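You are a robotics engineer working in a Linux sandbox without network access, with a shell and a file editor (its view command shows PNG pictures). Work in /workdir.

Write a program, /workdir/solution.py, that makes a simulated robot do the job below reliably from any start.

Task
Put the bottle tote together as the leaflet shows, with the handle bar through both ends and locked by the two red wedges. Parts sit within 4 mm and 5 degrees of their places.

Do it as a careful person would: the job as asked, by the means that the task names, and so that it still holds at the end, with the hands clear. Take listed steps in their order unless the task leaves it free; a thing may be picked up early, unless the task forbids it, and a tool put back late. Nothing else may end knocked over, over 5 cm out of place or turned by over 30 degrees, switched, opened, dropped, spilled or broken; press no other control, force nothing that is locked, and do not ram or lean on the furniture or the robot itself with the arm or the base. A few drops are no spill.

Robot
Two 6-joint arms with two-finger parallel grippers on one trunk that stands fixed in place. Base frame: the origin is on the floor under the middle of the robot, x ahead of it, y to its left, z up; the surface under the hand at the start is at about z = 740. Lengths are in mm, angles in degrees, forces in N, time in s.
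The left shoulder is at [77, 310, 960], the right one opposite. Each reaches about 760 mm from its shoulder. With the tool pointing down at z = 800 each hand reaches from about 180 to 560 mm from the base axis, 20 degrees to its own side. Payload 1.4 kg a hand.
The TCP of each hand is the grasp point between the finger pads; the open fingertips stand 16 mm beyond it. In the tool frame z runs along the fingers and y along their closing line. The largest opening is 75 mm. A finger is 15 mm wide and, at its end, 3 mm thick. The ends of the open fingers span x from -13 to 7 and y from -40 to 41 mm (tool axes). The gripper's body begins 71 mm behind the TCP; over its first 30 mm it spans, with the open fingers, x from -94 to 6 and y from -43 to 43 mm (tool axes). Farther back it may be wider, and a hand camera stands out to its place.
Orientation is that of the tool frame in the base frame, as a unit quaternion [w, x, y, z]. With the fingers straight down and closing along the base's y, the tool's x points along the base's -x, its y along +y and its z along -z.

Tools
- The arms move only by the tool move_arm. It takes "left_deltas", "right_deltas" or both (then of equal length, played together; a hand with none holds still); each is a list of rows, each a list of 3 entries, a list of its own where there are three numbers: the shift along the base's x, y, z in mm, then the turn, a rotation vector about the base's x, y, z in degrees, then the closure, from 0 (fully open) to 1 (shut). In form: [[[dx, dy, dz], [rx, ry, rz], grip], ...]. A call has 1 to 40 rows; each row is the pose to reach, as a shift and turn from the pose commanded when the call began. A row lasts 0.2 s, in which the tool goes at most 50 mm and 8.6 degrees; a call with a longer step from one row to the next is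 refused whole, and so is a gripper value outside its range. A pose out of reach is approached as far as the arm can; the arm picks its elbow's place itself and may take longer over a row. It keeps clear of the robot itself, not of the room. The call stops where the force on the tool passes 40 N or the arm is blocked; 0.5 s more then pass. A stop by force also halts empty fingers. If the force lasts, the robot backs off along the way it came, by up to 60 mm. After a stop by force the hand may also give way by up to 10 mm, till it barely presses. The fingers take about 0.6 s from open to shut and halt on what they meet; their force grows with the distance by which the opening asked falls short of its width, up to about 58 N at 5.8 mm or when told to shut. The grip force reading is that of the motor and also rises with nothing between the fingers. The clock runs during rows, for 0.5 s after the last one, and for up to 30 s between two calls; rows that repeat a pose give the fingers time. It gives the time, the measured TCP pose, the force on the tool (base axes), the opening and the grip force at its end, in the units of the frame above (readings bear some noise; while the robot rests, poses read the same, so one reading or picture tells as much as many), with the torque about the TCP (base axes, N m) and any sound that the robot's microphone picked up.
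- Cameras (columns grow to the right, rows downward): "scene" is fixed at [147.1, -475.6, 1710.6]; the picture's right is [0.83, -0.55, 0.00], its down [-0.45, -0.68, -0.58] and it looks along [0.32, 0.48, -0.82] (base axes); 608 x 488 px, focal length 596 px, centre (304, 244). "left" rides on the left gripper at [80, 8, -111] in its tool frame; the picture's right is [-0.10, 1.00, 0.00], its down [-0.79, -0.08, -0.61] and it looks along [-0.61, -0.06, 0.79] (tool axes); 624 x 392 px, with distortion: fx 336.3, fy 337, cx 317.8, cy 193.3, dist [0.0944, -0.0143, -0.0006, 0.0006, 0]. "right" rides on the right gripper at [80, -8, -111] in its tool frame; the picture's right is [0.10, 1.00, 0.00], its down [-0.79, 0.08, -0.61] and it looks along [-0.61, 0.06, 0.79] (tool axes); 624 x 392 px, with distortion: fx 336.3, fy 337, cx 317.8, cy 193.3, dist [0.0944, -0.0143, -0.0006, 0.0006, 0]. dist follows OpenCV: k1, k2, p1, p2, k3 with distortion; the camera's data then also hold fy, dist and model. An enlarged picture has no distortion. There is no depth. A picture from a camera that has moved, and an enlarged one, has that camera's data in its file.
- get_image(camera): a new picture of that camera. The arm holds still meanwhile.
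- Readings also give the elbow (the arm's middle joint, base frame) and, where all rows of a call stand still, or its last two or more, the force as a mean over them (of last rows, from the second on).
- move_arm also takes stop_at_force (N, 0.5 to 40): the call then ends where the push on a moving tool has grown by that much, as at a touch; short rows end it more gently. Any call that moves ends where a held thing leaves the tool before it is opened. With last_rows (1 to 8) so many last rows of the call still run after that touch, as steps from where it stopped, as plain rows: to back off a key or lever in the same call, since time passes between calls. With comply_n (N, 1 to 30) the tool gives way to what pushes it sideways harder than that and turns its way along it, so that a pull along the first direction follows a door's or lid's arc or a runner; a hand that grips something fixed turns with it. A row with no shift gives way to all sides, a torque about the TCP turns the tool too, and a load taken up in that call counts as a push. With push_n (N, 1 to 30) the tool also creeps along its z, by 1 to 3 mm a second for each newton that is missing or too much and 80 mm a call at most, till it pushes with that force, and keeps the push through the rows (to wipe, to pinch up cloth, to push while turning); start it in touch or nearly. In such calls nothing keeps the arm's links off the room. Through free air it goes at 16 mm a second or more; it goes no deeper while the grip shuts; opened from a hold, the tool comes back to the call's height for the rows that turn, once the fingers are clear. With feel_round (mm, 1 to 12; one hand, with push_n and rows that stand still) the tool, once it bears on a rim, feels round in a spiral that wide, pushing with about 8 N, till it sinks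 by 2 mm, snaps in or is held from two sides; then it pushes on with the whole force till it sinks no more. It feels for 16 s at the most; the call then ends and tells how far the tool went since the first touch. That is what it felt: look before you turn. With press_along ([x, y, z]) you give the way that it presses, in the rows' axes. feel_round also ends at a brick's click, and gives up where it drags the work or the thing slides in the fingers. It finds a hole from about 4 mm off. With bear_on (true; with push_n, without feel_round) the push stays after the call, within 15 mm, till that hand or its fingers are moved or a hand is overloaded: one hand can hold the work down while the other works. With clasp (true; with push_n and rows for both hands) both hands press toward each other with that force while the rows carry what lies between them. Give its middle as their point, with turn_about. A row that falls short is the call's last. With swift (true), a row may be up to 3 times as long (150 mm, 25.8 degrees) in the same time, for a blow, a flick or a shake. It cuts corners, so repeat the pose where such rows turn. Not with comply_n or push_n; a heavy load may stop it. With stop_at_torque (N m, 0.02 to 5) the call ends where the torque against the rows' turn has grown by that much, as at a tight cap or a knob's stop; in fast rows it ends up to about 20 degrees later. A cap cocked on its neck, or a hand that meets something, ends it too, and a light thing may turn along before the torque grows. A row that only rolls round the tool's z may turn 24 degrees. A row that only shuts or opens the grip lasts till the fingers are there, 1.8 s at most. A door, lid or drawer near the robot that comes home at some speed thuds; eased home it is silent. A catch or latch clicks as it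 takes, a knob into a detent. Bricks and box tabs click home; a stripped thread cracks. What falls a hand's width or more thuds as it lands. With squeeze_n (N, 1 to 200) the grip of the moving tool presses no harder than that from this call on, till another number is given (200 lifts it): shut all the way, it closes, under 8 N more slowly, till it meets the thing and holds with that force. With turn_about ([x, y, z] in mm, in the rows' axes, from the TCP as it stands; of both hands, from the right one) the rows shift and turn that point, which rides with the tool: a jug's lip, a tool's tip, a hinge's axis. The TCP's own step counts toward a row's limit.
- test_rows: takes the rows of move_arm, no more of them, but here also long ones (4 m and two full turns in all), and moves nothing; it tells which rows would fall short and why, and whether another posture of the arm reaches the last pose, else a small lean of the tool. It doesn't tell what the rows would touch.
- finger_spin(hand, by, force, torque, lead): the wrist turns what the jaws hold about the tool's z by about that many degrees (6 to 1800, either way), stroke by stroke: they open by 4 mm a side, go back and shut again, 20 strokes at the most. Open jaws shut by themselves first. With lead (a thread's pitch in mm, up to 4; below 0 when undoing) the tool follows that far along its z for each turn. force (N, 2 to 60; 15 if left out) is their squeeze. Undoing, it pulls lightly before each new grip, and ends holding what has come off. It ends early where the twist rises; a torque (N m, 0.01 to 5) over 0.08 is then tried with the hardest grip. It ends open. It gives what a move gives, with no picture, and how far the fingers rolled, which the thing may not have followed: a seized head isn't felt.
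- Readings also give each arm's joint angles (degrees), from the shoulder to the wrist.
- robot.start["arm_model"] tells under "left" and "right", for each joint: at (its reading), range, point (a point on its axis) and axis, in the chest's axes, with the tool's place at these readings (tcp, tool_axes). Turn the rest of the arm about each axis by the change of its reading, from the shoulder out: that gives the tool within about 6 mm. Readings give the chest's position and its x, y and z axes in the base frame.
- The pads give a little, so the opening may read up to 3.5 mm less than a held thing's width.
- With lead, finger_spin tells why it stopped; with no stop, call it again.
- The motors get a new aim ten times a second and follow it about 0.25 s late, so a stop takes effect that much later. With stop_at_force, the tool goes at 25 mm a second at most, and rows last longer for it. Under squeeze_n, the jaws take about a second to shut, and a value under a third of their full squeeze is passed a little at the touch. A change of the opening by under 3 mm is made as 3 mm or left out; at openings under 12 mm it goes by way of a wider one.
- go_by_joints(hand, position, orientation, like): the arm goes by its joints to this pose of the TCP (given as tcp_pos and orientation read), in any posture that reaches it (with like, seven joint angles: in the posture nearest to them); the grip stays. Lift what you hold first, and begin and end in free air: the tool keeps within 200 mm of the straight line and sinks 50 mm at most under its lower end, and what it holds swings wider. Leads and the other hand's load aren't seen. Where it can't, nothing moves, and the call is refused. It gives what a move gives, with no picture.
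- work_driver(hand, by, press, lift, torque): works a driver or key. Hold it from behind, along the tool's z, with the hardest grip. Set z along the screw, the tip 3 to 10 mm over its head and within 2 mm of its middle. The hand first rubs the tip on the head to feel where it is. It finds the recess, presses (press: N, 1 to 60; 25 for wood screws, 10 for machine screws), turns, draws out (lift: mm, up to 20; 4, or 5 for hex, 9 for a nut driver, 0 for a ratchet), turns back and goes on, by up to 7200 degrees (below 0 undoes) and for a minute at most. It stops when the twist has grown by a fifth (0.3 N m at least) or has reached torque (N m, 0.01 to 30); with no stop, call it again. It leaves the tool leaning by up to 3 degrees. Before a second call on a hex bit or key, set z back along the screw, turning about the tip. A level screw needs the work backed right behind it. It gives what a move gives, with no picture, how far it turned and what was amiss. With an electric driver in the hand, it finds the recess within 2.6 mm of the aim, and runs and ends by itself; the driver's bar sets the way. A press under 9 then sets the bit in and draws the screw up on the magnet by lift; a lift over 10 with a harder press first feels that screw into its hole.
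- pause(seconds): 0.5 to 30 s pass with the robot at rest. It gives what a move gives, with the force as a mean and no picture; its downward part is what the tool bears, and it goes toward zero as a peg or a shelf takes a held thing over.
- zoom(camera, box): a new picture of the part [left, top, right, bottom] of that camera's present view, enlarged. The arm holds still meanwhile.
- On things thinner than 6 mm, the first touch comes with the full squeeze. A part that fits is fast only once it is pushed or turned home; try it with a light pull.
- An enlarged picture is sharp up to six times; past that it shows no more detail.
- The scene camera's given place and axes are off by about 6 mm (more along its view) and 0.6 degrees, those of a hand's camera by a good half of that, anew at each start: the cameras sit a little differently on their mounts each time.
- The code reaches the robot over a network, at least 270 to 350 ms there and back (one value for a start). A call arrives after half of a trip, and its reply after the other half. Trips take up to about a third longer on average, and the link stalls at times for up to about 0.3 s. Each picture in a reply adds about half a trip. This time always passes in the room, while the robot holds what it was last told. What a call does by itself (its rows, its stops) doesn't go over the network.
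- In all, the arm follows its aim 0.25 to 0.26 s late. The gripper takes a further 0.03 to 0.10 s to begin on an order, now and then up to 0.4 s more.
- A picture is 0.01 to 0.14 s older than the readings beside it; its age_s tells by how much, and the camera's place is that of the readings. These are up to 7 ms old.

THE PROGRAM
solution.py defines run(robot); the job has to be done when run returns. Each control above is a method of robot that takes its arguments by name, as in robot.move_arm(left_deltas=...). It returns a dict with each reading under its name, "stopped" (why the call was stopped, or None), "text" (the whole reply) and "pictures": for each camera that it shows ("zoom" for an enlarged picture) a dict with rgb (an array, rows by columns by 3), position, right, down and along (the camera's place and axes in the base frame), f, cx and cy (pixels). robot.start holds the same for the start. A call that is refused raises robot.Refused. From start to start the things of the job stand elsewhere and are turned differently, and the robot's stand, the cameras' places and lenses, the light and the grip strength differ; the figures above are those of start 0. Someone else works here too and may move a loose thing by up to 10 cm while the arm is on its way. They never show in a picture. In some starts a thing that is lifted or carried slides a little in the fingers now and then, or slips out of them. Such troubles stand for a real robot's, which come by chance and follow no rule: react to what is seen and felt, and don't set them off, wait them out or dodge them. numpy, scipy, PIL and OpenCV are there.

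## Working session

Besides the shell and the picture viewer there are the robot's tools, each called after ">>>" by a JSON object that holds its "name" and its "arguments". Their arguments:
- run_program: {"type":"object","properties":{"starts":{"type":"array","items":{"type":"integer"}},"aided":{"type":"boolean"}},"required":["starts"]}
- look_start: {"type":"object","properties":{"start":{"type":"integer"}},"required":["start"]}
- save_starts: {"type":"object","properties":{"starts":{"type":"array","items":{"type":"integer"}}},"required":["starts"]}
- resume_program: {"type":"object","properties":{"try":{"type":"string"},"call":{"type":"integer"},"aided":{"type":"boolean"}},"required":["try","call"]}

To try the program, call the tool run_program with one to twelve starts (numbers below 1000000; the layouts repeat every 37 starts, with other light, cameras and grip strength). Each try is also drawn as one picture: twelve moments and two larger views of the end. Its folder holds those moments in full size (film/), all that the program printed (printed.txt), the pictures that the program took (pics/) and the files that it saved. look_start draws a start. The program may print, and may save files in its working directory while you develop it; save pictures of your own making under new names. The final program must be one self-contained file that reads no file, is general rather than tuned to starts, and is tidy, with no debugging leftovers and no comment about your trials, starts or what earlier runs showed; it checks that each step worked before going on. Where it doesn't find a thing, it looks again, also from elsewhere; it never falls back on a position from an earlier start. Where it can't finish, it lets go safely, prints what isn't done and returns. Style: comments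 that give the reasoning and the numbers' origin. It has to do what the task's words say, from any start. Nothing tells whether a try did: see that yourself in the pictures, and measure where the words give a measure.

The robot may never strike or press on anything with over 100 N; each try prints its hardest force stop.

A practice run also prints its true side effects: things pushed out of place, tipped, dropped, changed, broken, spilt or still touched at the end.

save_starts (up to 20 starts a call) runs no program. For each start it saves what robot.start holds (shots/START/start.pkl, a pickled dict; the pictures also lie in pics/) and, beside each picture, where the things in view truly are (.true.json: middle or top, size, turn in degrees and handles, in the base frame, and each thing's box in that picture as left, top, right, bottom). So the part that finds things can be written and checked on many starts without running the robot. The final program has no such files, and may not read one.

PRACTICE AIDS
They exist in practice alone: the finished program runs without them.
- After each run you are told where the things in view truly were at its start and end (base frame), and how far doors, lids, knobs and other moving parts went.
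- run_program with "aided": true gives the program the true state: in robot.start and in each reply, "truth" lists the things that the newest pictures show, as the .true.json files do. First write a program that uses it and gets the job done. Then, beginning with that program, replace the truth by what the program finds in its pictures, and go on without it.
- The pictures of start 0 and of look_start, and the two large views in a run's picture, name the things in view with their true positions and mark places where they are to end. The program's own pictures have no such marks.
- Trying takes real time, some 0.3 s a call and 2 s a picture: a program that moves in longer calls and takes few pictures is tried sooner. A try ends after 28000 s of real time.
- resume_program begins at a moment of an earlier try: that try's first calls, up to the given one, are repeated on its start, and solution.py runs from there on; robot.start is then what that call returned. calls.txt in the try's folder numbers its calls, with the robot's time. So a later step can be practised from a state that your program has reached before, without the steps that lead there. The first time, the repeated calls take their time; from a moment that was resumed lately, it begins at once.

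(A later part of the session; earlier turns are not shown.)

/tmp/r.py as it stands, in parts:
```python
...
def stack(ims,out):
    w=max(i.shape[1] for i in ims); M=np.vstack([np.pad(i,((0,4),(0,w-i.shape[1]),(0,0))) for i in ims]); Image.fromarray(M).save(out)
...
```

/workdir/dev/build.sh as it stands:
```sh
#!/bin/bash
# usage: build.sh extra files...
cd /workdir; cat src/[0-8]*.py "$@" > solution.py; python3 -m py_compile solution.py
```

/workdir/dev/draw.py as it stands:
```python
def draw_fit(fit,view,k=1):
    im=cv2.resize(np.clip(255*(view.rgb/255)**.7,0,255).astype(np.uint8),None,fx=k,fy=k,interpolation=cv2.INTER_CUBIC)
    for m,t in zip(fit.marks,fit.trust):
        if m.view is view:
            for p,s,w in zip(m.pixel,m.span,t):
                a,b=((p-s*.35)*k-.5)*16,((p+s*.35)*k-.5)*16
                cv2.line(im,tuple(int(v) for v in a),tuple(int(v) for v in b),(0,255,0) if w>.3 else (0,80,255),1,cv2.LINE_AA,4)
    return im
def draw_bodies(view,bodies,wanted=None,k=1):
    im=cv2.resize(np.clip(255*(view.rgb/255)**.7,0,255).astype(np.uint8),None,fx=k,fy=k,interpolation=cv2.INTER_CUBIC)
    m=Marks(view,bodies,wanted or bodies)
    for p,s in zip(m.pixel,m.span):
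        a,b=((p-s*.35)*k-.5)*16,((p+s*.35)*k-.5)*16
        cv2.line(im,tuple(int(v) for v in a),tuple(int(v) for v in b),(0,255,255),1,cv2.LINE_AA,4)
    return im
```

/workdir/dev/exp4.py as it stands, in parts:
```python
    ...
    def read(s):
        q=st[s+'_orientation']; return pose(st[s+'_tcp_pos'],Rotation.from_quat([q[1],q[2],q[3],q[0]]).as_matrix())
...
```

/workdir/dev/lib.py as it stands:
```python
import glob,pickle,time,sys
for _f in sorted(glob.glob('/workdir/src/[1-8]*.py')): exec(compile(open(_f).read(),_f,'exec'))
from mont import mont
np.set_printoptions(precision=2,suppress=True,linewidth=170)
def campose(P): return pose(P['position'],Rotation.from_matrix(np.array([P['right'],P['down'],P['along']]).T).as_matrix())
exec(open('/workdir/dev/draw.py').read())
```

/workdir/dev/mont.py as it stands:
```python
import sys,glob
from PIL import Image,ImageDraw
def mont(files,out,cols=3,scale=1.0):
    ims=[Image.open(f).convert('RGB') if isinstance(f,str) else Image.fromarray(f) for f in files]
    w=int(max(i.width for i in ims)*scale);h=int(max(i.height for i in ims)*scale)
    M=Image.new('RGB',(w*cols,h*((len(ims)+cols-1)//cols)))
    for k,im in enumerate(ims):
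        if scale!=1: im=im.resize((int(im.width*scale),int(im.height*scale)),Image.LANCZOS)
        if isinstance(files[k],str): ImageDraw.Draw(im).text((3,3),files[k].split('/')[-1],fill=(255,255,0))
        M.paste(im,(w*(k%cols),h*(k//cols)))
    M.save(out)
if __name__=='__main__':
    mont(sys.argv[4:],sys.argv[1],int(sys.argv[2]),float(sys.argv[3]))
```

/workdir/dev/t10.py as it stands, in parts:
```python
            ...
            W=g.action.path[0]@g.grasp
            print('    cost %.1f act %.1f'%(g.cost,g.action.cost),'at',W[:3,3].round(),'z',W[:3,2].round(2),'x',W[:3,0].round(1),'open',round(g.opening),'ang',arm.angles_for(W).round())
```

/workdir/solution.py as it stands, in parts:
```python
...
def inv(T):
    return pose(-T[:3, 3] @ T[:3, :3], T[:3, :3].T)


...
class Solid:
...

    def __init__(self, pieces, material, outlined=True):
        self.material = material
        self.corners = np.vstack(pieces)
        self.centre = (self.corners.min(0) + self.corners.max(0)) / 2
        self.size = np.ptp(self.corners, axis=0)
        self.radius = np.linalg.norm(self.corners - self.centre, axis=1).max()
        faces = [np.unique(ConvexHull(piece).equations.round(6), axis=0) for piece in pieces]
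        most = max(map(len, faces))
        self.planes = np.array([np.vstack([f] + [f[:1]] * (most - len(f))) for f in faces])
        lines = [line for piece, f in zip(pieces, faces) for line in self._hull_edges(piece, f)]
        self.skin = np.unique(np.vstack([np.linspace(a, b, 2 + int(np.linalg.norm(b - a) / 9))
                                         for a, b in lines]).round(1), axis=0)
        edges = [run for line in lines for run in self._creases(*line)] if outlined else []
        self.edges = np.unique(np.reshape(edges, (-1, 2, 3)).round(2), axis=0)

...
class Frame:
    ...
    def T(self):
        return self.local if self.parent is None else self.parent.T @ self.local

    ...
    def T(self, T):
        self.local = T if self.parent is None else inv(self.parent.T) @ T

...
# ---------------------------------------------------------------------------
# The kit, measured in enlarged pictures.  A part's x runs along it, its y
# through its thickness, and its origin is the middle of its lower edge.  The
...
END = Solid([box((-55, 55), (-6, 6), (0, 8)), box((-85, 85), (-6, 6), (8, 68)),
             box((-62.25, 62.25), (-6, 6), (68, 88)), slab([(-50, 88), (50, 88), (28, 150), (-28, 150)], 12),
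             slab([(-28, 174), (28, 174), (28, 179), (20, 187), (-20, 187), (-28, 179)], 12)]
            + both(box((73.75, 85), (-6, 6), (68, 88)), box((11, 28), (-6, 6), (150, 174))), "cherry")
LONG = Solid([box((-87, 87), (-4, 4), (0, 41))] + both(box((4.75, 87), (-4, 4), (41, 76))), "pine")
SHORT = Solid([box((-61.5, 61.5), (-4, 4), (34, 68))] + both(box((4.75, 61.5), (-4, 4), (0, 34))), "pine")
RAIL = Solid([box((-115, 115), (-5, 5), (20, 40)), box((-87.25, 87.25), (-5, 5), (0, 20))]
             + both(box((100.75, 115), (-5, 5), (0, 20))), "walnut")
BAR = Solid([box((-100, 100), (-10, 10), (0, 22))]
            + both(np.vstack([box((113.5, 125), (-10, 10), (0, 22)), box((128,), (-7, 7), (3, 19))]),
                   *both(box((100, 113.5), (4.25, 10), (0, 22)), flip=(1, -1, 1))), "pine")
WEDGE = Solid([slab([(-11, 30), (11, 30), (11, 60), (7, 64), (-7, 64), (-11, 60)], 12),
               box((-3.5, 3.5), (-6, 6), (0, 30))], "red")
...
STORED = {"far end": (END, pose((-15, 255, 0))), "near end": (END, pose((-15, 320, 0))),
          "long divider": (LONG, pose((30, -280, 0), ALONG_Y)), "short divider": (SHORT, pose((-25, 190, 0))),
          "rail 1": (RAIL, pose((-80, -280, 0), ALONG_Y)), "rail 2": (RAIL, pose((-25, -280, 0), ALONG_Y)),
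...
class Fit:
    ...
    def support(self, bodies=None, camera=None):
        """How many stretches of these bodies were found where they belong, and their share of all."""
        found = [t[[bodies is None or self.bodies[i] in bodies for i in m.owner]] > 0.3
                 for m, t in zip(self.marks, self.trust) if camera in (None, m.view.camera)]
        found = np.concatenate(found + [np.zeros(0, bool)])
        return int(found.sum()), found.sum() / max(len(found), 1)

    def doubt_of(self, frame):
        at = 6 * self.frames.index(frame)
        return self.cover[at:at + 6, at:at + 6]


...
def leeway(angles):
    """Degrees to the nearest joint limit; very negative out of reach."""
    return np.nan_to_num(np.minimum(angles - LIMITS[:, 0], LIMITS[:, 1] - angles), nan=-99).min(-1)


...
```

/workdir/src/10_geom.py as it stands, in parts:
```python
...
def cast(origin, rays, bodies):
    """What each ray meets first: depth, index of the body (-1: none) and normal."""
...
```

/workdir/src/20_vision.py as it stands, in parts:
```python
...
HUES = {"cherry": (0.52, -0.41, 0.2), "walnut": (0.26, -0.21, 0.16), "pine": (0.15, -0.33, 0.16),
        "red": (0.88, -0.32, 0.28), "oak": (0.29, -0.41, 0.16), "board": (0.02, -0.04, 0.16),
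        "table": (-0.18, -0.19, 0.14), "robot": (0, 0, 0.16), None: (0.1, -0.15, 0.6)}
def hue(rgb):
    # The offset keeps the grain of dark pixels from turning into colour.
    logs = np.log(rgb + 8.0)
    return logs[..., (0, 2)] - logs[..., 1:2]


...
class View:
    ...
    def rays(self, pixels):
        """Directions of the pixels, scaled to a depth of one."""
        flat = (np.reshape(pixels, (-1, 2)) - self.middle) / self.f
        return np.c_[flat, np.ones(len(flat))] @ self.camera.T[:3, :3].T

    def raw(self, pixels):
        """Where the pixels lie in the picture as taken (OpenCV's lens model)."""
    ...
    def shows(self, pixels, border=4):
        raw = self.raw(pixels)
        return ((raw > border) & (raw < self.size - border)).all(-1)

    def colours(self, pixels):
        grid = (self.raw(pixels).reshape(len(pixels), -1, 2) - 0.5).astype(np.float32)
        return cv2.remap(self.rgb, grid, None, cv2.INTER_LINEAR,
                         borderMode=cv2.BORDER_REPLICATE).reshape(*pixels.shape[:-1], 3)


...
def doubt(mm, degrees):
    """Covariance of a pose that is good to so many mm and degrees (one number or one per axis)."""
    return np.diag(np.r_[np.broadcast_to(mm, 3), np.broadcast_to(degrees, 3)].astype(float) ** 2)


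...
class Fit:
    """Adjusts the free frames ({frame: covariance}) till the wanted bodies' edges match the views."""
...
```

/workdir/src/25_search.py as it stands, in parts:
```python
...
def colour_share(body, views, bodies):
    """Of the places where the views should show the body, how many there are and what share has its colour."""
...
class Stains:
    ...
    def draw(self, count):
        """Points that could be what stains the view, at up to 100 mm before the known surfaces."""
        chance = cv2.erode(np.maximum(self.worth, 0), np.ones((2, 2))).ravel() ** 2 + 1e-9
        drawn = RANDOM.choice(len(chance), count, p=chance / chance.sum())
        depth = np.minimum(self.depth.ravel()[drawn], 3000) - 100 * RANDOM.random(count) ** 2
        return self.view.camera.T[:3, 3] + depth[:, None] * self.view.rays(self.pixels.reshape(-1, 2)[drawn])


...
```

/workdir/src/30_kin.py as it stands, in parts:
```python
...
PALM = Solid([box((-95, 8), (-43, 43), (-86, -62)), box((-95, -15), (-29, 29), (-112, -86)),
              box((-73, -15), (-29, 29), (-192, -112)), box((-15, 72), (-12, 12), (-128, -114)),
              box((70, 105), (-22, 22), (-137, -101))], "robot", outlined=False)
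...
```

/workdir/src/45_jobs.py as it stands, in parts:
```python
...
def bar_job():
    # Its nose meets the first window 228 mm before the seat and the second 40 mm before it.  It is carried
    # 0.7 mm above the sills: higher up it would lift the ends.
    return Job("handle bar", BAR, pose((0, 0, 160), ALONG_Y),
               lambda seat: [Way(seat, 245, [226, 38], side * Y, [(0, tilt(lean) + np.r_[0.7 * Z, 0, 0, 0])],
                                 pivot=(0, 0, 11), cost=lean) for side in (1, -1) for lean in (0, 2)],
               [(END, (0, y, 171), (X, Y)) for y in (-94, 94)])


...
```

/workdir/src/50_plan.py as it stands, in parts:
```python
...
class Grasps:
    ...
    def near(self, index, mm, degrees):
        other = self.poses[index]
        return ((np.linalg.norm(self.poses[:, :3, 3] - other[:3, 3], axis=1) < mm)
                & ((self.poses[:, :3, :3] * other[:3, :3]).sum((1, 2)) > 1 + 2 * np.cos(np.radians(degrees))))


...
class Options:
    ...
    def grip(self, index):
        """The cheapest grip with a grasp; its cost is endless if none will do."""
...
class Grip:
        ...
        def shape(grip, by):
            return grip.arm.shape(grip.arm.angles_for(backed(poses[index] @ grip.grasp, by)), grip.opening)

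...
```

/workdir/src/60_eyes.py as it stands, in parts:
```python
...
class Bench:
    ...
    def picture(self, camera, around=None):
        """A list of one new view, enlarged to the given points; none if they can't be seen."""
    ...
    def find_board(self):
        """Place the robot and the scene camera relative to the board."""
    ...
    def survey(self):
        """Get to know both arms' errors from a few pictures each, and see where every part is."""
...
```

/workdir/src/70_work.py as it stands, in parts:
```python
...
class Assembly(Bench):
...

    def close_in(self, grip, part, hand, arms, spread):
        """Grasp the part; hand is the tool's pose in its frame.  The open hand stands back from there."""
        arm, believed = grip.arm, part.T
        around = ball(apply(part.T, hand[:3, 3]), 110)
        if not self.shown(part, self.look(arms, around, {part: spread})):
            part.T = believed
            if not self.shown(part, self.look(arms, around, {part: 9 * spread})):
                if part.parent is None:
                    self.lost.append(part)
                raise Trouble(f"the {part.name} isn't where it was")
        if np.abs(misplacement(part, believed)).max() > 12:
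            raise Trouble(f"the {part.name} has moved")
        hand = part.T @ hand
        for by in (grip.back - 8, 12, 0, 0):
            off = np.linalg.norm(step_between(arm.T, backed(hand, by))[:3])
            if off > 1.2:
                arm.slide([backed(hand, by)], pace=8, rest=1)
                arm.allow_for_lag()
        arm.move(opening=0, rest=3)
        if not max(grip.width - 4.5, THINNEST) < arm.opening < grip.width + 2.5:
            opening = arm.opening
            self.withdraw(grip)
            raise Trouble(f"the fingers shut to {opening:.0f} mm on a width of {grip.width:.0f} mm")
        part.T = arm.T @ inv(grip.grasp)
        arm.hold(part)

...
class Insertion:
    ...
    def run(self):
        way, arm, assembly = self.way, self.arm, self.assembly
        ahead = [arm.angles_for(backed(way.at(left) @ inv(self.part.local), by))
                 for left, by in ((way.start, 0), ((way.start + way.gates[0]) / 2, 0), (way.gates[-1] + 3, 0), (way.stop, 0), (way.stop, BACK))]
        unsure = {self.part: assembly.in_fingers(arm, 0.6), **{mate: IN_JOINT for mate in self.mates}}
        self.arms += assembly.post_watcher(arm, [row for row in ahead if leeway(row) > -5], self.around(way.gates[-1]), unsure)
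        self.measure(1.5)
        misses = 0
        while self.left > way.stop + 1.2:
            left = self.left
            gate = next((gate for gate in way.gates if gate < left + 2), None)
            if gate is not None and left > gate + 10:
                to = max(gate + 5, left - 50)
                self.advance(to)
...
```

```bash
cd /workdir && cat > dev/log.py <<'EOF'


# ======================= development logging =======================
import pickle, time, traceback, os
np.set_printoptions(precision=1, suppress=True, linewidth=200)
DEV = dict(n=0, clock=0, truth=[], replies=[], looks=0, draw=True, t0=time.time(), assembly=None)
TRUE_NAMES = {END: "tote end", LONG: "long divider", SHORT: "short divider", RAIL: "side rail", BAR: "handle bar", WEDGE: "tusk wedge"}


def say(*a):
    print(f"[{DEV['n']:3d} {DEV['clock']:5.0f}s r{time.time() - DEV['t0']:5.0f}]", *a, flush=True)


class Recorder:
    def __init__(self, robot):
        self.robot, self.start, self.Refused = robot, robot.start, robot.Refused
        self.note("start", {}, robot.start)

    def note(self, name, kw, r):
        DEV['clock'] = r.get('clock', DEV['clock'])
        if r.get('truth'):
            DEV['truth'] = r['truth']
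        slim = dict(r)
        slim['pictures'] = {k: dict(p, rgb=cv2.imencode('.png', p['rgb'])[1] if name == 'start' else None) for k, p in (r.get('pictures') or {}).items()}
        DEV['replies'].append((name, kw, slim))

    def __getattr__(self, name):
        def call(**kw):
            r = getattr(self.robot, name)(**kw)
            DEV['n'] += 1
            self.note(name, kw, r)
            if r.get('stopped') or 'out of reach' in r['text'] or r.get('sound') or 'sound' in r['text']:
                say('  !!', r.get('stopped'), r['text'][:400].replace('\n', ' | '))
            return r
        return call


def overlay(fit, view):
    im = np.clip(255 * (view.rgb / 255) ** .7, 0, 255).astype(np.uint8)
    for m, t in zip(fit.marks, fit.trust):
        if m.view is view:
            for p, s, w in zip(m.pixel, m.span, t):
                a, b = (p - s * .35 - .5) * 16, (p + s * .35 - .5) * 16
                cv2.line(im, tuple(int(v) for v in a), tuple(int(v) for v in b), (0, 255, 0) if w > .3 else (0, 80, 255), 1, cv2.LINE_AA, 4)
    return im


def save_fit(fit, name):
    if DEV['draw'] and fit.views:
        ims = [overlay(fit, v) for v in fit.views]
        ims = [cv2.resize(i, (int(i.shape[1] * 392 / i.shape[0]), 392)) if i.shape[0] != 392 else i for i in ims]
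        cols = min(len(ims), 3)
        M = np.zeros((392 * ((len(ims) + cols - 1) // cols), 624 * cols, 3), np.uint8)
        for k, i in enumerate(ims):
            M[392 * (k // cols):392 * (k // cols + 1), 624 * (k % cols):624 * (k % cols) + i.shape[1]] = i[:, :624]
        cv2.imwrite(name, M[..., ::-1], [cv2.IMWRITE_JPEG_QUALITY, 85])


def truth_of(part, a):
    things = DEV['truth']['things'] if isinstance(DEV['truth'], dict) else DEV['truth']
    if not things or part.solid not in TRUE_NAMES:
        return ''
    origin = inv(a.trunk.T)[:3, 3]
    origin = np.r_[min((475, 525), key=lambda v: abs(v - origin[0])), np.round(origin[1] / 50) * 50, 755]
    cands = [t for t in things if t['name'] == TRUE_NAMES[part.solid]]
    if not cands:
        return ''
    t = min(cands, key=lambda t: np.linalg.norm(np.array(t['centre']) - origin - part.centre))
    yaw = np.degrees(np.arctan2(part.T[1, 0], part.T[0, 0]))
    return f"ERR {part.centre - (np.array(t['centre']) - origin)} yaw {(yaw - t['yaw'] + 90) % 180 - 90:.1f} truetilt {t['tilt']}"


def brief(T, c):
    return f"{c} yaw {np.degrees(np.arctan2(T[1, 0], T[0, 0])):.1f} up {np.degrees(T[:2, 2])}"


def wrap(cls, name, before=None, after=None):
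    orig = getattr(cls, name)

    def f(self, *a, **k):
        if before:
            before(self, *a, **k)
        r = orig(self, *a, **k)
        if after:
            after(self, r, *a, **k)
        return r
    setattr(cls, name, f)


def after_look(self, fit, arms, around=None, sought=None, seated=()):
    save_fit(fit, f"L{DEV['n']:03d}.jpg")
    text = ' '.join(f"{c.name[0]}:{fit.support(camera=c)[0]}/{fit.support(camera=c)[1]:.2f}" for c in dict.fromkeys(v.camera for v in fit.views))
    for part in (sought or {}):
        n, share = fit.support([part])
        text += f" | {part.name} {n}/{share:.2f} c{colour_share(part, fit.views, fit.bodies)[1]:.2f} {brief(part.T, part.centre)} sd{np.sqrt(np.diag(fit.doubt_of(part))).round(2).tolist()} {truth_of(part, self)}"
    say('   look', text)


def after_plan(self, p, job, parts, holder=None):
    g = p[0] if len(p) == 1 else p[1]
    a = g.action
    say(job.name, 'TAKE' if not holder else 'PUT' if len(p) == 1 else 'PASS', g.arm.side, a and a.part.name, 'cost %.1f act %.1f' % (g.cost, a.cost if a else 0),
        'at', g.grasp[:3, 3].round(), 'z', g.grasp[:3, 2].round(2).tolist(), 'x', g.grasp[:3, 0].round(1), 'open', round(g.opening), 'back', g.back)


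def after_survey(self, r):
    say('stand', inv(self.trunk.T)[:3, 3], 'floor', brief(self.floor.T, self.floor.T[:3, 3]))
    for arm in self.arms:
        say(arm.side, 'errors', arm.errors, 'tint', arm.camera.tint.round(2).tolist())
    for part in self.parts:
        say('  ', part.name, brief(part.T, part.centre), truth_of(part, self))


def after_measure(self, r, *a):
    say(f"     left {self.left:.1f} astray {self.astray:.1f} lag {self.arm.lag}")


wrap(Bench, 'look', after=after_look)
wrap(Bench, 'survey', after=after_survey)
wrap(Bench, 'spot', after=lambda self, r, part, views: say('spot', part.name, r, len(views), brief(part.T, part.centre), truth_of(part, self)))
wrap(Bench, 'post_watcher', after=lambda self, r, *a: say('   watcher', r and r[0].camera.T[:3, 3]))
wrap(Assembly, 'plan', after=after_plan)
wrap(Assembly, 'close_in', after=lambda self, r, grip, *a: say('   gripped', round(grip.arm.opening, 1), 'of', round(grip.width, 1), 'lag', grip.arm.lag))
wrap(Insertion, 'measure', after=after_measure)
wrap(Insertion, 'advance', before=lambda self, to, *a, **k: say(f'     advance to {to:.1f}'))
wrap(Assembly, '__init__', after=lambda self, r, *a: DEV.update(assembly=self))
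real_run = run


def run(robot):
    try:
        real_run(Recorder(robot))
    except Exception:
        print(traceback.format_exc())
    finally:
        pickle.dump(DEV['replies'], open('log.pkl', 'wb'))
    say('END')
EOF
dev/build.sh dev/log.py && wc solution.py
```

```text
  2079  12867 105919 solution.py
```

>>> {"name": "run_program", "arguments": {"starts": [0], "aided": true}}

```text
start 0: the program ran to its end; ended at 580 s after 122 calls; force stops 0; side effects: none; picture: runs/010_start0/film.png
truly, at the start (base frame, mm): tote end middle [460.0, 320.0, 849.0], turned 0.0 degrees; tote end middle [460.0, 255.0, 849.0], turned 0.0 degrees; long divider middle [505.0, -280.0, 793.0], turned -90.0 degrees; short divider middle [450.0, 190.0, 789.0], turned 0.0 degrees; side rail middle [395.0, -280.0, 775.0], turned -90.0 degrees; side rail middle [450.0, -280.0, 775.0], turned -90.0 degrees; handle bar middle [640.0, -280.0, 778.0], turned -90.0 degrees; tusk wedge middle [405.0, 385.0, 790.0], turned 0.0 degrees; tusk wedge middle [475.0, 385.0, 790.0], turned 0.0 degrees
truly, at the end (base frame, mm): tote end middle [460.0, 320.0, 849.0], turned 0.0 degrees; tote end middle [460.0, 255.0, 849.0], turned 0.0 degrees; long divider middle [505.0, -280.0, 793.0], turned -90.0 degrees; short divider middle [450.0, 190.0, 789.0], turned 0.0 degrees; side rail middle [395.0, -280.0, 775.0], turned -90.0 degrees; side rail middle [450.0, -280.0, 775.0], turned -90.0 degrees; handle bar middle [640.0, -280.0, 778.0], turned -90.0 degrees; tusk wedge middle [405.0, 385.0, 790.0], turned 0.0 degrees; tusk wedge middle [475.0, 385.0, 790.0], turned 0.0 degrees
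209s r  155]    look l:143/0.73
[ 51   222s r  163]    look r:20/0.14
[ 52   222s r  171] spot wedge 1 True 14 [-70.2 384.   35. ] yaw 179.1 up [0.5 2.1] ERR [-0.2 -1.   0. ] yaw -0.9 truetilt 0
[ 52   222s r  176] spot wedge 2 False 13 [ -0.  384.6  35.1] yaw 0.1 up [0.1 0.8] ERR [-0.  -0.4  0.1] yaw 0.1 truetilt 0
[ 55   249s r  191]    look l:78/0.75
[ 57   254s r  201] spot wedge 2 False 14 [ -0.  384.6  35.1] yaw 0.1 up [0.1 0.8] ERR [-0.  -0.4  0.1] yaw 0.1 truetilt 0
[ 59   266s r  208]    look l:174/0.77
[ 61   271s r  217] spot wedge 2 False 14 [ -0.  384.6  35.1] yaw 0.1 up [0.1 0.8] ERR [-0.  -0.4  0.1] yaw 0.1 truetilt 0
[ 63   283s r  224]    look r:65/0.73
[ 66   295s r  231]    look l:121/0.84
[ 67   295s r  238] spot wedge 2 False 14 [ -0.  384.6  35.1] yaw 0.1 up [0.1 0.8] ERR [70.  -0.4  0.1] yaw 0.1 truetilt 0
[ 70   313s r  248]    look r:227/0.76
[ 73   327s r  257]    look l:192/0.87
[ 74   327s r  264] spot wedge 2 False 14 [ -0.  384.6  35.1] yaw 0.1 up [0.1 0.8] ERR [70.  -0.4  0.1] yaw 0.1 truetilt 0
[ 76   343s r  273]    look l:112/0.77
[ 80   360s r  284]    look r:146/0.57
[ 81   360s r  292] spot wedge 2 False 14 [ -0.  384.6  35.1] yaw 0.1 up [0.1 0.8] ERR [-0.  -0.4  0.1] yaw 0.1 truetilt 0
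[ 83   377s r  301]    look r:95/0.59
[ 86   392s r  310]    look l:80/0.85
[ 87   392s r  317] spot wedge 2 False 14 [ -0.  384.6  35.1] yaw 0.1 up [0.1 0.8] ERR [70.  -0.4  0.1] yaw 0.1 truetilt 0
[ 90   412s r  329]    look r:29/0.81
[ 93   426s r  338]    look l:85/0.90
[ 93   426s r  344] spot wedge 2 False 14 [ -0.  384.6  35.1] yaw 0.1 up [0.1 0.8] ERR [70.  -0.4  0.1] yaw 0.1 truetilt 0
[ 95   440s r  352]    look l:104/0.83
[ 98   454s r  361]    look r:79/0.62
[ 99   454s r  368] spot wedge 2 False 14 [ -0.  384.6  35.1] yaw 0.1 up [0.1 0.8] ERR [70.  -0.4  0.1] yaw 0.1 truetilt 0
[101   468s r  376]    look r:127/0.86
[105   487s r  388]    look l:152/0.92
[106   487s r  395] spot wedge 2 False 14 [ -0.  384.6  35.1] yaw 0.1 up [0.1 0.8] ERR [70.  -0.4  0.1] yaw 0.1 truetilt 0
[109   509s r  406]    look r:142/0.80
[113   528s r  417]    look l:154/0.94
[114   528s r  424] spot wedge 2 False 14 [ -0.  384.6  35.1] yaw 0.1 up [0.1 0.8] ERR [70.  -0.4  0.1] yaw 0.1 truetilt 0
[117   550s r  436]    look l:93/0.69
[120   565s r  444]    look r:98/0.76
[121   565s r  452] spot wedge 2 False 14 [ -0.  384.6  35.1] yaw 0.1 up [0.1 0.8] ERR [-0.  -0.4  0.1] yaw 0.1 truetilt 0
the wedge 2 is nowhere to be seen
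[122   580s r  458] END
```

```bash
cd /workdir && head -22 runs/010_start0/printed.txt; ls runs/010_start0 runs/010_start0/pics | tr '\n' ' '
```

```text
[  3     8s r    9]    look l:128/0.81
[  5    18s r   15]    look l:139/0.74
[  7    22s r   18]    look l:128/0.79
[ 10    37s r   27]    look l:126/0.78
[ 13    56s r   38]    look l:130/0.83
[ 17    73s r   48]    look r:187/0.92
[ 19    82s r   54]    look r:141/0.85
[ 21    89s r   58]    look r:222/0.80
[ 23    96s r   63]    look r:147/0.88
[ 26   109s r   71]    look r:139/0.60
[ 30   115s r   84] spot near end False 13 [-15.  320.   93.6] yaw 0.1 up [-0.   0.2] ERR [ 0.   0.  -0.4] yaw 0.1 truetilt 0
[ 32   131s r   91]    look l:100/0.56
[ 36   150s r  101]    look r:68/0.45
[ 37   150s r  109] spot near end False 14 [-15.  320.   93.6] yaw 0.1 up [-0.   0.2] ERR [ 0.   0.  -0.4] yaw 0.1 truetilt 0
[ 41   172s r  121]    look l:84/0.55
[ 44   184s r  128]    look r:30/0.38
[ 45   184s r  136] spot near end True 14 [-15.  320.2  93.8] yaw 0.0 up [-0.   0.2] ERR [ 0.   0.2 -0.2] yaw 0.0 truetilt 0
[ 45   184s r  141] spot wedge 1 False 13 [-70.  384.6  35.2] yaw -0.2 up [-0.2  0.6] ERR [ 0.  -0.4  0.2] yaw -0.2 truetilt 0
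[ 48   209s r  155]    look l:143/0.73
[ 51   222s r  163]    look r:20/0.14
[ 52   222s r  171] spot wedge 1 True 14 [-70.2 384.   35. ] yaw 179.1 up [0.5 2.1] ERR [-0.2 -1.   0. ] yaw -0.9 truetilt 0
[ 52   222s r  176] spot wedge 2 False 13 [ -0.  384.6  35.1] yaw 0.1 up [0.1 0.8] ERR [-0.  -0.4  0.1] yaw 0.1 truetilt 0
runs/010_start0: L003.jpg L005.jpg L007.jpg L010.jpg L013.jpg L017.jpg L019.jpg L021.jpg L023.jpg L026.jpg L032.jpg L036.jpg L041.jpg L044.jpg L048.jpg L051.jpg L055.jpg L059.jpg L063.jpg L066.jpg L070.jpg L073.jpg L076.jpg L080.jpg L083.jpg L086.jpg L090.jpg L093.jpg L095.jpg L098.jpg L101.jpg L105.jpg L109.jpg L113.jpg L117.jpg L120.jpg calls.txt film film.png log.pkl pics printed.txt solution.py  runs/010_start0/pics: 000_left.json 000_left.png 000_right.json 000_right.png 000_scene.json 000_scene.png 001_scene.json 001_scene.png 004_left.json 004_left.png 007_left.json 007_left.png 009_left.json 009_left.png 014_left.json 014_left.png 019_left.json 019_left.png 025_right.json 025_right.png 028_right.json 028_right.png 031_right.json 031_right.png 034_right.json 034_right.png 039_right.json 039_right.png 042_zoom.json 042_zoom.png 043_zoom.json 043_zoom.png 044_zoom.json 044_zoom.png 047_left.json 047_left.png 053_right.json 053_right.png 054_zoom.json 054_zoom.png 060_left.json 060_left.png 064_right.json 064_right.png 065_zoom.json 065_zoom.png 069_left.json 069_left.png 073_right.json 073_right.png 074_zoom.json 074_zoom.png 078_left.json 078_left.png 080_zoom.json 080_zoom.png 083_left.json 083_left.png 085_zoom.json 085_zoom.png 088_right.json 088_right.png 091_left.json 091_left.png 092_zoom.json 092_zoom.png 096_right.json 096_right.png 100_left.json 100_left.png 101_zoom.json 101_zoom.png 103_left.json 103_left.png 108_right.json 108_right.png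 109_zoom.json 109_zoom.png 112_right.json 112_right.png 115_left.json 115_left.png 116_zoom.json 116_zoom.png 120_right.json 120_right.png 123_left.json 123_left.png 126_left.json 126_left.png 129_right.json 129_right.png 130_zoom.json 130_zoom.png 133_right.json 133_right.png 137_left.json 137_left.png 138_zoom.json 138_zoom.png 142_right.json 142_right.png 146_left.json 146_left.png 147_zoom.json 147_zoom.png 151_left.json 151_left.png 155_right.json 155_right.png 156_zoom.json 156_zoom.png 
```

```bash
cd /workdir && cat > dev/replay.py <<'EOF'
"""Replays a recorded try offline: from replay import *; R=Replay('runs/010_start0')"""
from lib import *
import os
from PIL import Image
class Done(BaseException): pass
class Replay:
    class Refused(Exception): pass
    def __init__(self,folder,stop=10**9):
        self.log=pickle.load(open(folder+'/log.pkl','rb')); self.k=0; self.stop=stop
        self.files=[f for f in sorted(glob.glob(folder+'/pics/*.png'),key=lambda f:int(os.path.basename(f).split('_')[0])) if not os.path.basename(f).startswith('000')]
        self.start=self.log[0][2]; self.p=0
        for p in self.start['pictures'].values(): p['rgb']=cv2.imdecode(p['rgb'],1)
    def __getattr__(self,name):
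        def call(**kw):
            self.k+=1
            if self.k>self.stop or self.k>=len(self.log): raise Done()
            n,k0,r=self.log[self.k]
            if n!=name: print('DIVERGED',self.k,n,name); raise Done()
            r=dict(r); r['pictures']={c:dict(p) for c,p in r['pictures'].items()}
            for p in r['pictures'].values():
                p['rgb']=np.array(Image.open(self.files[self.p]).convert('RGB')); self.p+=1
            return r
        return call
def use_log():
    g=sys.modules['lib'].__dict__
    exec(open('/workdir/dev/log.py').read(),g); g['DEV']['draw']=False
    return g
EOF
cat > dev/t15.py <<'EOF'
from replay import *
import lib
R=Replay('runs/010_start0',30); a=Assembly(R)
def find(self,part,views):
    pickle.dump(([(v.camera.name,v.camera.T,v.camera.tint,v.picture,[(b.solid is PALM,b.T) for b in v.screens]) for v in views]),open('/tmp/v.pkl','wb'))
    self.lost=[]
    for part in self.parts:
        fit=Fit(views,self.bodies,{part:LYING},[part])
        print(part.name,fit.support([part]),colour_share(part,views,self.bodies),[(lambda n,s:(n,round(float(s),2)))(*colour_share(part,[v],self.bodies)) for v in views])
    fit=Fit(views,self.bodies,{self.floor:doubt(.1,.1)},search=False)
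    mont([draw_fit(fit,v) for v in views[:6]],'/tmp/a.png',3)
    mont([draw_fit(fit,v) for v in views[6:]],'/tmp/b.png',3)
    raise Done()
Bench.find=find
try: a.survey()
except Done: pass
print([ (c.name,c.tint) for c in (a.scene,a.arms[0].camera,a.arms[1].camera)])
EOF
time python3 dev/t15.py
```

```text
far end (221, np.float64(0.8983739837398373)) (641, np.float64(0.8034321372854915)) [(149, 0.82), (147, 0.86), (5, 0.8), (26, 1.0), (135, 0.74), (32, 0.69), (0, 0.0), (0, 0.0), (0, 0.0), (0, 0.0), (0, 0.0), (0, 0.0), (147, 0.78)]
near end (156, np.float64(0.8863636363636364)) (398, np.float64(0.4371859296482412)) [(79, 0.16), (82, 0.06), (0, 0.0), (138, 0.97), (24, 0.29), (0, 0.0), (0, 0.0), (0, 0.0), (0, 0.0), (0, 0.0), (0, 0.0), (0, 0.0), (75, 0.2)]
long divider (139, np.float64(0.896774193548387)) (784, np.float64(0.9336734693877551)) [(0, 0.0), (0, 0.0), (1, 0.0), (23, 0.48), (0, 0.0), (107, 0.89), (123, 0.93), (135, 0.95), (130, 0.98), (120, 0.96), (145, 0.97), (0, 0.0), (0, 0.0)]
short divider (88, np.float64(0.9072164948453608)) (793, np.float64(0.9546027742749055)) [(150, 1.0), (150, 0.99), (81, 1.0), (7, 1.0), (133, 0.86), (64, 0.89), (0, 0.0), (68, 0.97), (0, 0.0), (0, 0.0), (0, 0.0), (17, 0.82), (123, 0.98)]
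rail 1 (141, np.float64(0.9591836734693877)) (764, np.float64(0.8756544502617801)) [(0, 0.0), (0, 0.0), (31, 0.9), (150, 0.96), (0, 0.0), (74, 1.0), (72, 0.5), (111, 0.8), (145, 0.96), (46, 0.85), (135, 0.89), (0, 0.0), (0, 0.0)]
rail 2 (153, np.float64(0.9386503067484663)) (745, np.float64(0.7463087248322148)) [(0, 0.0), (0, 0.0), (0, 0.0), (43, 0.53), (0, 0.0), (90, 0.83), (103, 0.56), (126, 0.68), (150, 1.0), (87, 0.54), (146, 0.8), (0, 0.0), (0, 0.0)]
bar (195, np.float64(0.9330143540669856)) (776, np.float64(0.9922680412371134)) [(0, 0.0), (0, 0.0), (115, 0.99), (0, 0.0), (0, 0.0), (125, 1.0), (148, 1.0), (107, 0.99), (19, 0.89), (150, 1.0), (112, 0.98), (0, 0.0), (0, 0.0)]
wedge 1 (32, np.float64(0.7272727272727273)) (381, np.float64(0.46194225721784776)) [(0, 0.0), (127, 0.16), (0, 0.0), (129, 1.0), (0, 0.0), (0, 0.0), (0, 0.0), (0, 0.0), (0, 0.0), (0, 0.0), (0, 0.0), (0, 0.0), (125, 0.22)]
wedge 2 (10, np.float64(0.9090909090909091)) (129, np.float64(0.9922480620155039)) [(0, 0.0), (0, 0.0), (0, 0.0), (129, 0.99), (0, 0.0), (0, 0.0), (0, 0.0), (0, 0.0), (0, 0.0), (0, 0.0), (0, 0.0), (0, 0.0), (0, 0.0)]
[('scene', array([-0.  , -0.03])), ('left', array([ 0.02, -0.06])), ('right', array([ 0.01, -0.04]))]
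real	0m15.927s
user	0m19.100s
sys	0m0.692s
```

View /tmp/a.png

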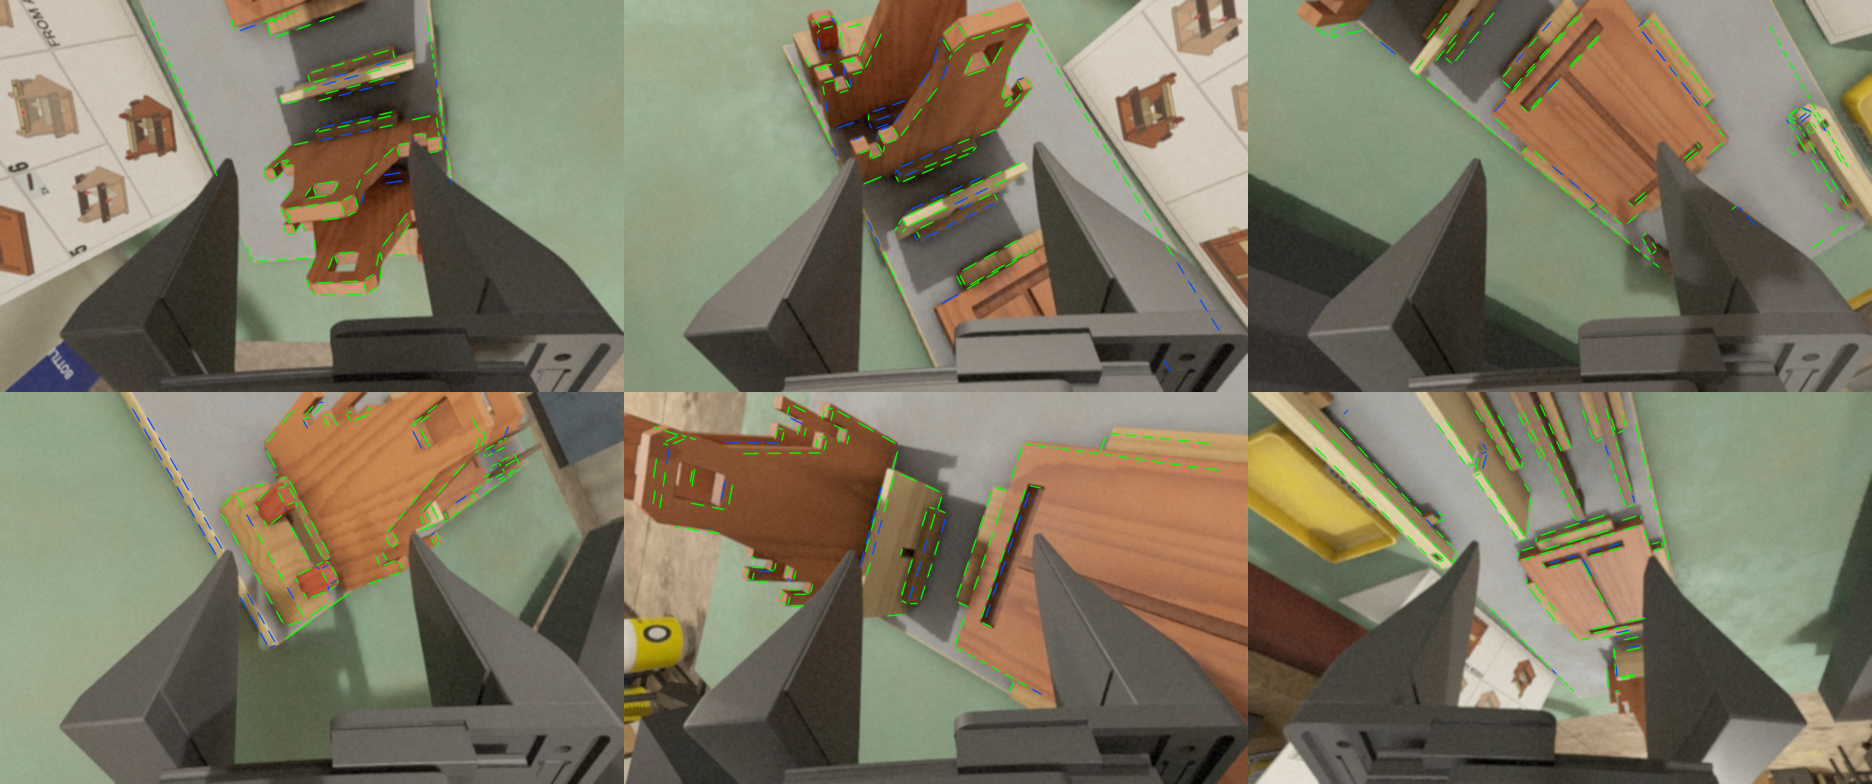

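```bash
cd /workdir && python3 - <<'EOF'
import re
for p in ('dev/draw.py','dev/log.py'):
    s=open(p).read()
    s=s.replace("a,b=((p-s*.35)*k-.5)*16,((p+s*.35)*k-.5)*16","a,b=(view.raw(p-s*.35)*k-.5)*16,(view.raw(p+s*.35)*k-.5)*16")
    s=s.replace("a, b = (p - s * .35 - .5) * 16, (p + s * .35 - .5) * 16","a, b = (view.raw(p - s * .35) - .5) * 16, (view.raw(p + s * .35) - .5) * 16")
    open(p,'w').write(s)
EOF
cat > dev/t16.py <<'EOF'
from replay import *
import json
from fake import Fake
S=[]
def sample(view,bodies,tag):
    g=np.stack(np.meshgrid(*(np.arange(0,n,3)+1.5 for n in view.size)),-1)
    B=bodies+view.screens
    d,w,nrm=cast(view.camera.T[:3,3],view.rays(g),B); names=list(HUES)
    m=np.array([names.index(b.solid.material) for b in B]+[len(names)-1])[w].reshape(g.shape[:2]).astype(np.uint8)
    k=np.ones((3,3),np.uint8); ok=(cv2.erode(m,k)==cv2.dilate(m,k))&view.shows(g)
    S.append((tag,view.camera.name,m[ok],view.colours(g)[ok]))
R=Replay('runs/010_start0',42); a=Assembly(R)
ol=Bench.look
def look(self,*x,**k):
    f=ol(self,*x,**k)
    if f.support()[1]>.55: sample(f.views[0],self.fixtures+self.parts,0)
    return f
Bench.look=look
try: a.survey()
except Done: pass
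class Q(Fake):
    def get_image(self,camera): return self.start
for s in range(20):
    a=Assembly(Q(s)); a.find_board(); v,=a.picture(a.scene); sample(v,[b for b in a.bodies if b.solid is not RAIL or s in (0,5,7,16)],s)
pickle.dump(S,open('/tmp/S.pkl','wb'))
EOF
time python3 dev/t16.py; cat > dev/t17.py <<'EOF'
from lib import *
S=pickle.load(open('/tmp/S.pkl','rb')); names=list(HUES)
for cam in (('left','right'),('scene',)):
  M=np.concatenate([s[2] for s in S if s[1] in cam]); C=np.concatenate([s[3] for s in S if s[1] in cam]); H=hue(C)
  print(cam)
  for k,n in enumerate(names[:8]):
    out=[]
    for lo,hi in ((0,12),(12,20),(20,35),(35,55),(55,80),(80,110),(110,150),(150,200),(200,256)):
        i=(M==k)&(C[:,1]>=lo)&(C[:,1]<hi)
        out.append('%5.2f %5.2f ~%.2f'%(*np.median(H[i],0),np.percentile(np.linalg.norm(H[i]-np.median(H[i],0),axis=1),75)) if i.sum()>40 else ' '*17)
    print('%-7s'%n,'|'.join(out))
EOF
python3 dev/t17.py
```

```text
('left', 'right')
cherry   0.09 -0.13 ~0.58| 0.73 -0.62 ~0.16| 0.68 -0.63 ~0.15| 0.62 -0.58 ~0.10| 0.57 -0.49 ~0.15| 0.51 -0.45 ~0.16| 0.40 -0.33 ~0.10|                 |                 
walnut                   | 0.35 -0.33 ~0.12| 0.32 -0.34 ~0.10| 0.31 -0.29 ~0.10| 0.30 -0.27 ~0.04| 0.29 -0.26 ~0.05|                 |                 |                 
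pine                     |                 |                 | 0.26 -0.46 ~0.12| 0.25 -0.45 ~0.05| 0.21 -0.43 ~0.03| 0.17 -0.40 ~0.04| 0.10 -0.32 ~0.03|                 
red                      | 1.22 -0.59 ~0.16|                 | 0.97 -0.48 ~0.05| 0.90 -0.43 ~0.12|                 |                 |                 |                 
oak      0.66 -0.42 ~0.28|                 | 0.38 -0.51 ~0.09| 0.35 -0.52 ~0.09| 0.34 -0.51 ~0.09| 0.32 -0.51 ~0.10| 0.30 -0.50 ~0.08|                 |                 
board    0.10 -0.14 ~0.14| 0.17 -0.21 ~0.12| 0.13 -0.17 ~0.09| 0.06 -0.11 ~0.06| 0.05 -0.10 ~0.05| 0.02 -0.07 ~0.03| 0.02 -0.06 ~0.03| 0.01 -0.05 ~0.02|                 
table    0.07 -0.08 ~0.11| 0.04 -0.14 ~0.08| 0.04 -0.13 ~0.05|-0.09 -0.30 ~0.15|-0.13 -0.31 ~0.05|-0.15 -0.27 ~0.04|-0.15 -0.25 ~0.04|-0.15 -0.22 ~0.03|                 
robot    0.09 -0.14 ~0.12| 0.06 -0.17 ~0.10| 0.05 -0.17 ~0.10| 0.05 -0.13 ~0.07| 0.06 -0.10 ~0.04| 0.05 -0.09 ~0.03|-0.14 -0.24 ~0.25| 0.03 -0.09 ~0.18| 0.03 -0.08 ~0.01
('scene',)
cherry                   | 0.78 -0.58 ~0.16| 0.68 -0.54 ~0.17| 0.62 -0.55 ~0.16| 0.55 -0.46 ~0.16| 0.48 -0.37 ~0.11| 0.44 -0.41 ~0.08|                 |                 
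walnut                   |                 |                 |                 | 0.28 -0.20 ~0.05|                 |                 |                 |                 
pine                     |                 |                 | 0.35 -0.56 ~0.19| 0.25 -0.41 ~0.09| 0.22 -0.43 ~0.07| 0.20 -0.40 ~0.09| 0.12 -0.29 ~0.06| 0.07 -0.26 ~0.11
red                      |                 |                 | 0.90 -0.38 ~0.08| 0.80 -0.32 ~0.12|                 |                 |                 |                 
oak                      |                 |                 | 0.35 -0.51 ~0.21| 0.35 -0.47 ~0.11| 0.29 -0.46 ~0.09| 0.26 -0.46 ~0.08|                 |                 
board                    | 0.22 -0.20 ~0.13| 0.30 -0.28 ~0.18| 0.12 -0.12 ~0.19| 0.06 -0.07 ~0.09| 0.04 -0.04 ~0.07| 0.01 -0.03 ~0.08| 0.00 -0.04 ~0.05|                 
table                    |                 | 0.02 -0.15 ~0.15|-0.08 -0.27 ~0.12|-0.16 -0.26 ~0.08|-0.15 -0.24 ~0.08|-0.17 -0.22 ~0.08|-0.16 -0.23 ~0.05|-0.17 -0.20 ~0.02
robot    0.12 -0.12 ~0.12| 0.08 -0.07 ~0.10| 0.06 -0.06 ~0.08| 0.05 -0.05 ~0.09| 0.04 -0.05 ~0.10| 0.06 -0.16 ~0.17| 0.05 -0.17 ~0.18| 0.04 -0.05 ~0.09| 0.00 -0.02 ~0.06
real	1m45.598s
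user	1m58.646s
sys	0m8.284s
```

```bash
cd /workdir && cat > dev/t18.py <<'EOF'
from lib import *
from scipy.optimize import least_squares
S=pickle.load(open('/tmp/S.pkl','rb')); names=list(HUES)
rows=[]
for j,s in enumerate(S):
    for k in range(8):
        for lo,hi in ((12,20),(20,35),(35,55),(55,80),(80,110),(110,150),(150,200),(200,240)):
            i=(s[2]==k)&(s[3][:,1]>=lo)&(s[3][:,1]<hi)
            if i.sum()>(12 if k in(1,2,3,4) else 60) and not (k==6 and lo<55) and not(k==7 and lo>=80) and not (k==5 and lo<55 and s[1]=='scene'):
                h=hue(s[3][i]); m=np.median(h,0); near=np.linalg.norm(h-m,axis=1)<.12
                if near.mean()>.5: rows.append(((s[0],s[1]),k,s[3][i][near].mean(0)))
cams=sorted({r[0] for r in rows}); ci=np.array([cams.index(r[0]) for r in rows]); K=np.array([r[1] for r in rows]); C=np.array([r[2] for r in rows])
def H(C,p):
    l=np.log(C+8)+p[0]*(C/255)**2; return l[:,(0,2)]-l[:,1:2]+np.log((C.mean(1,keepdims=True)+8)/100)*p[1:3]
def res(x,fix=None):
    p=x[:3] if fix is None else fix; mu=x[3:19].reshape(8,2); t=x[19:].reshape(-1,2)
    return np.r_[((H(C,p)-mu[K]-t[ci])/np.linalg.norm(mu[0]-mu[6])*.7).ravel(),t.ravel()*.3]
x0=np.r_[0,0,0,np.array([HUES[n][:2] for n in names[:8]]).ravel(),np.zeros(2*len(cams))]
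for fix in (np.zeros(3),None):
    x=least_squares(res,x0,loss='soft_l1',f_scale=.03,args=(fix,)).x; p=x[:3] if fix is None else fix
    r=H(C,p)-x[3:19].reshape(8,2)[K]-x[19:].reshape(-1,2)[ci]; print(p,'tints',x[19:].reshape(-1,2).std(0))
    for k in range(8): print(names[k],x[3:19].reshape(8,2)[k],(K==k).sum(),np.percentile(np.linalg.norm(r[K==k],axis=1),(50,90,98)))
EOF
python3 dev/t18.py
```

```text
[0. 0. 0.] tints [0.04 0.04]
cherry [ 0.61 -0.52] 97 [0.12 0.25 0.38]
walnut [ 0.31 -0.25] 25 [0.04 0.07 0.1 ]
pine [ 0.18 -0.38] 85 [0.07 0.12 0.17]
red [ 0.93 -0.42] 10 [0.04 0.16 0.29]
oak [ 0.32 -0.46] 61 [0.04 0.09 0.17]
board [ 0.02 -0.04] 101 [0.02 0.04 0.23]
table [-0.18 -0.23] 98 [0.04 0.06 0.07]
robot [ 0.05 -0.07] 117 [0.02 0.06 0.1 ]
[ 0.66  0.03 -0.04] tints [0.05 0.05]
cherry [ 0.69 -0.51] 97 [0.08 0.15 0.28]
walnut [ 0.34 -0.26] 25 [0.03 0.07 0.09]
pine [ 0.26 -0.47] 85 [0.03 0.06 0.09]
red [ 1.1  -0.43] 10 [0.04 0.15 0.18]
oak [ 0.39 -0.51] 61 [0.06 0.11 0.13]
board [ 0.03 -0.06] 101 [0.01 0.04 0.36]
table [-0.21 -0.29] 98 [0.03 0.05 0.07]
robot [ 0.02 -0.05] 117 [0.02 0.05 0.09]
```

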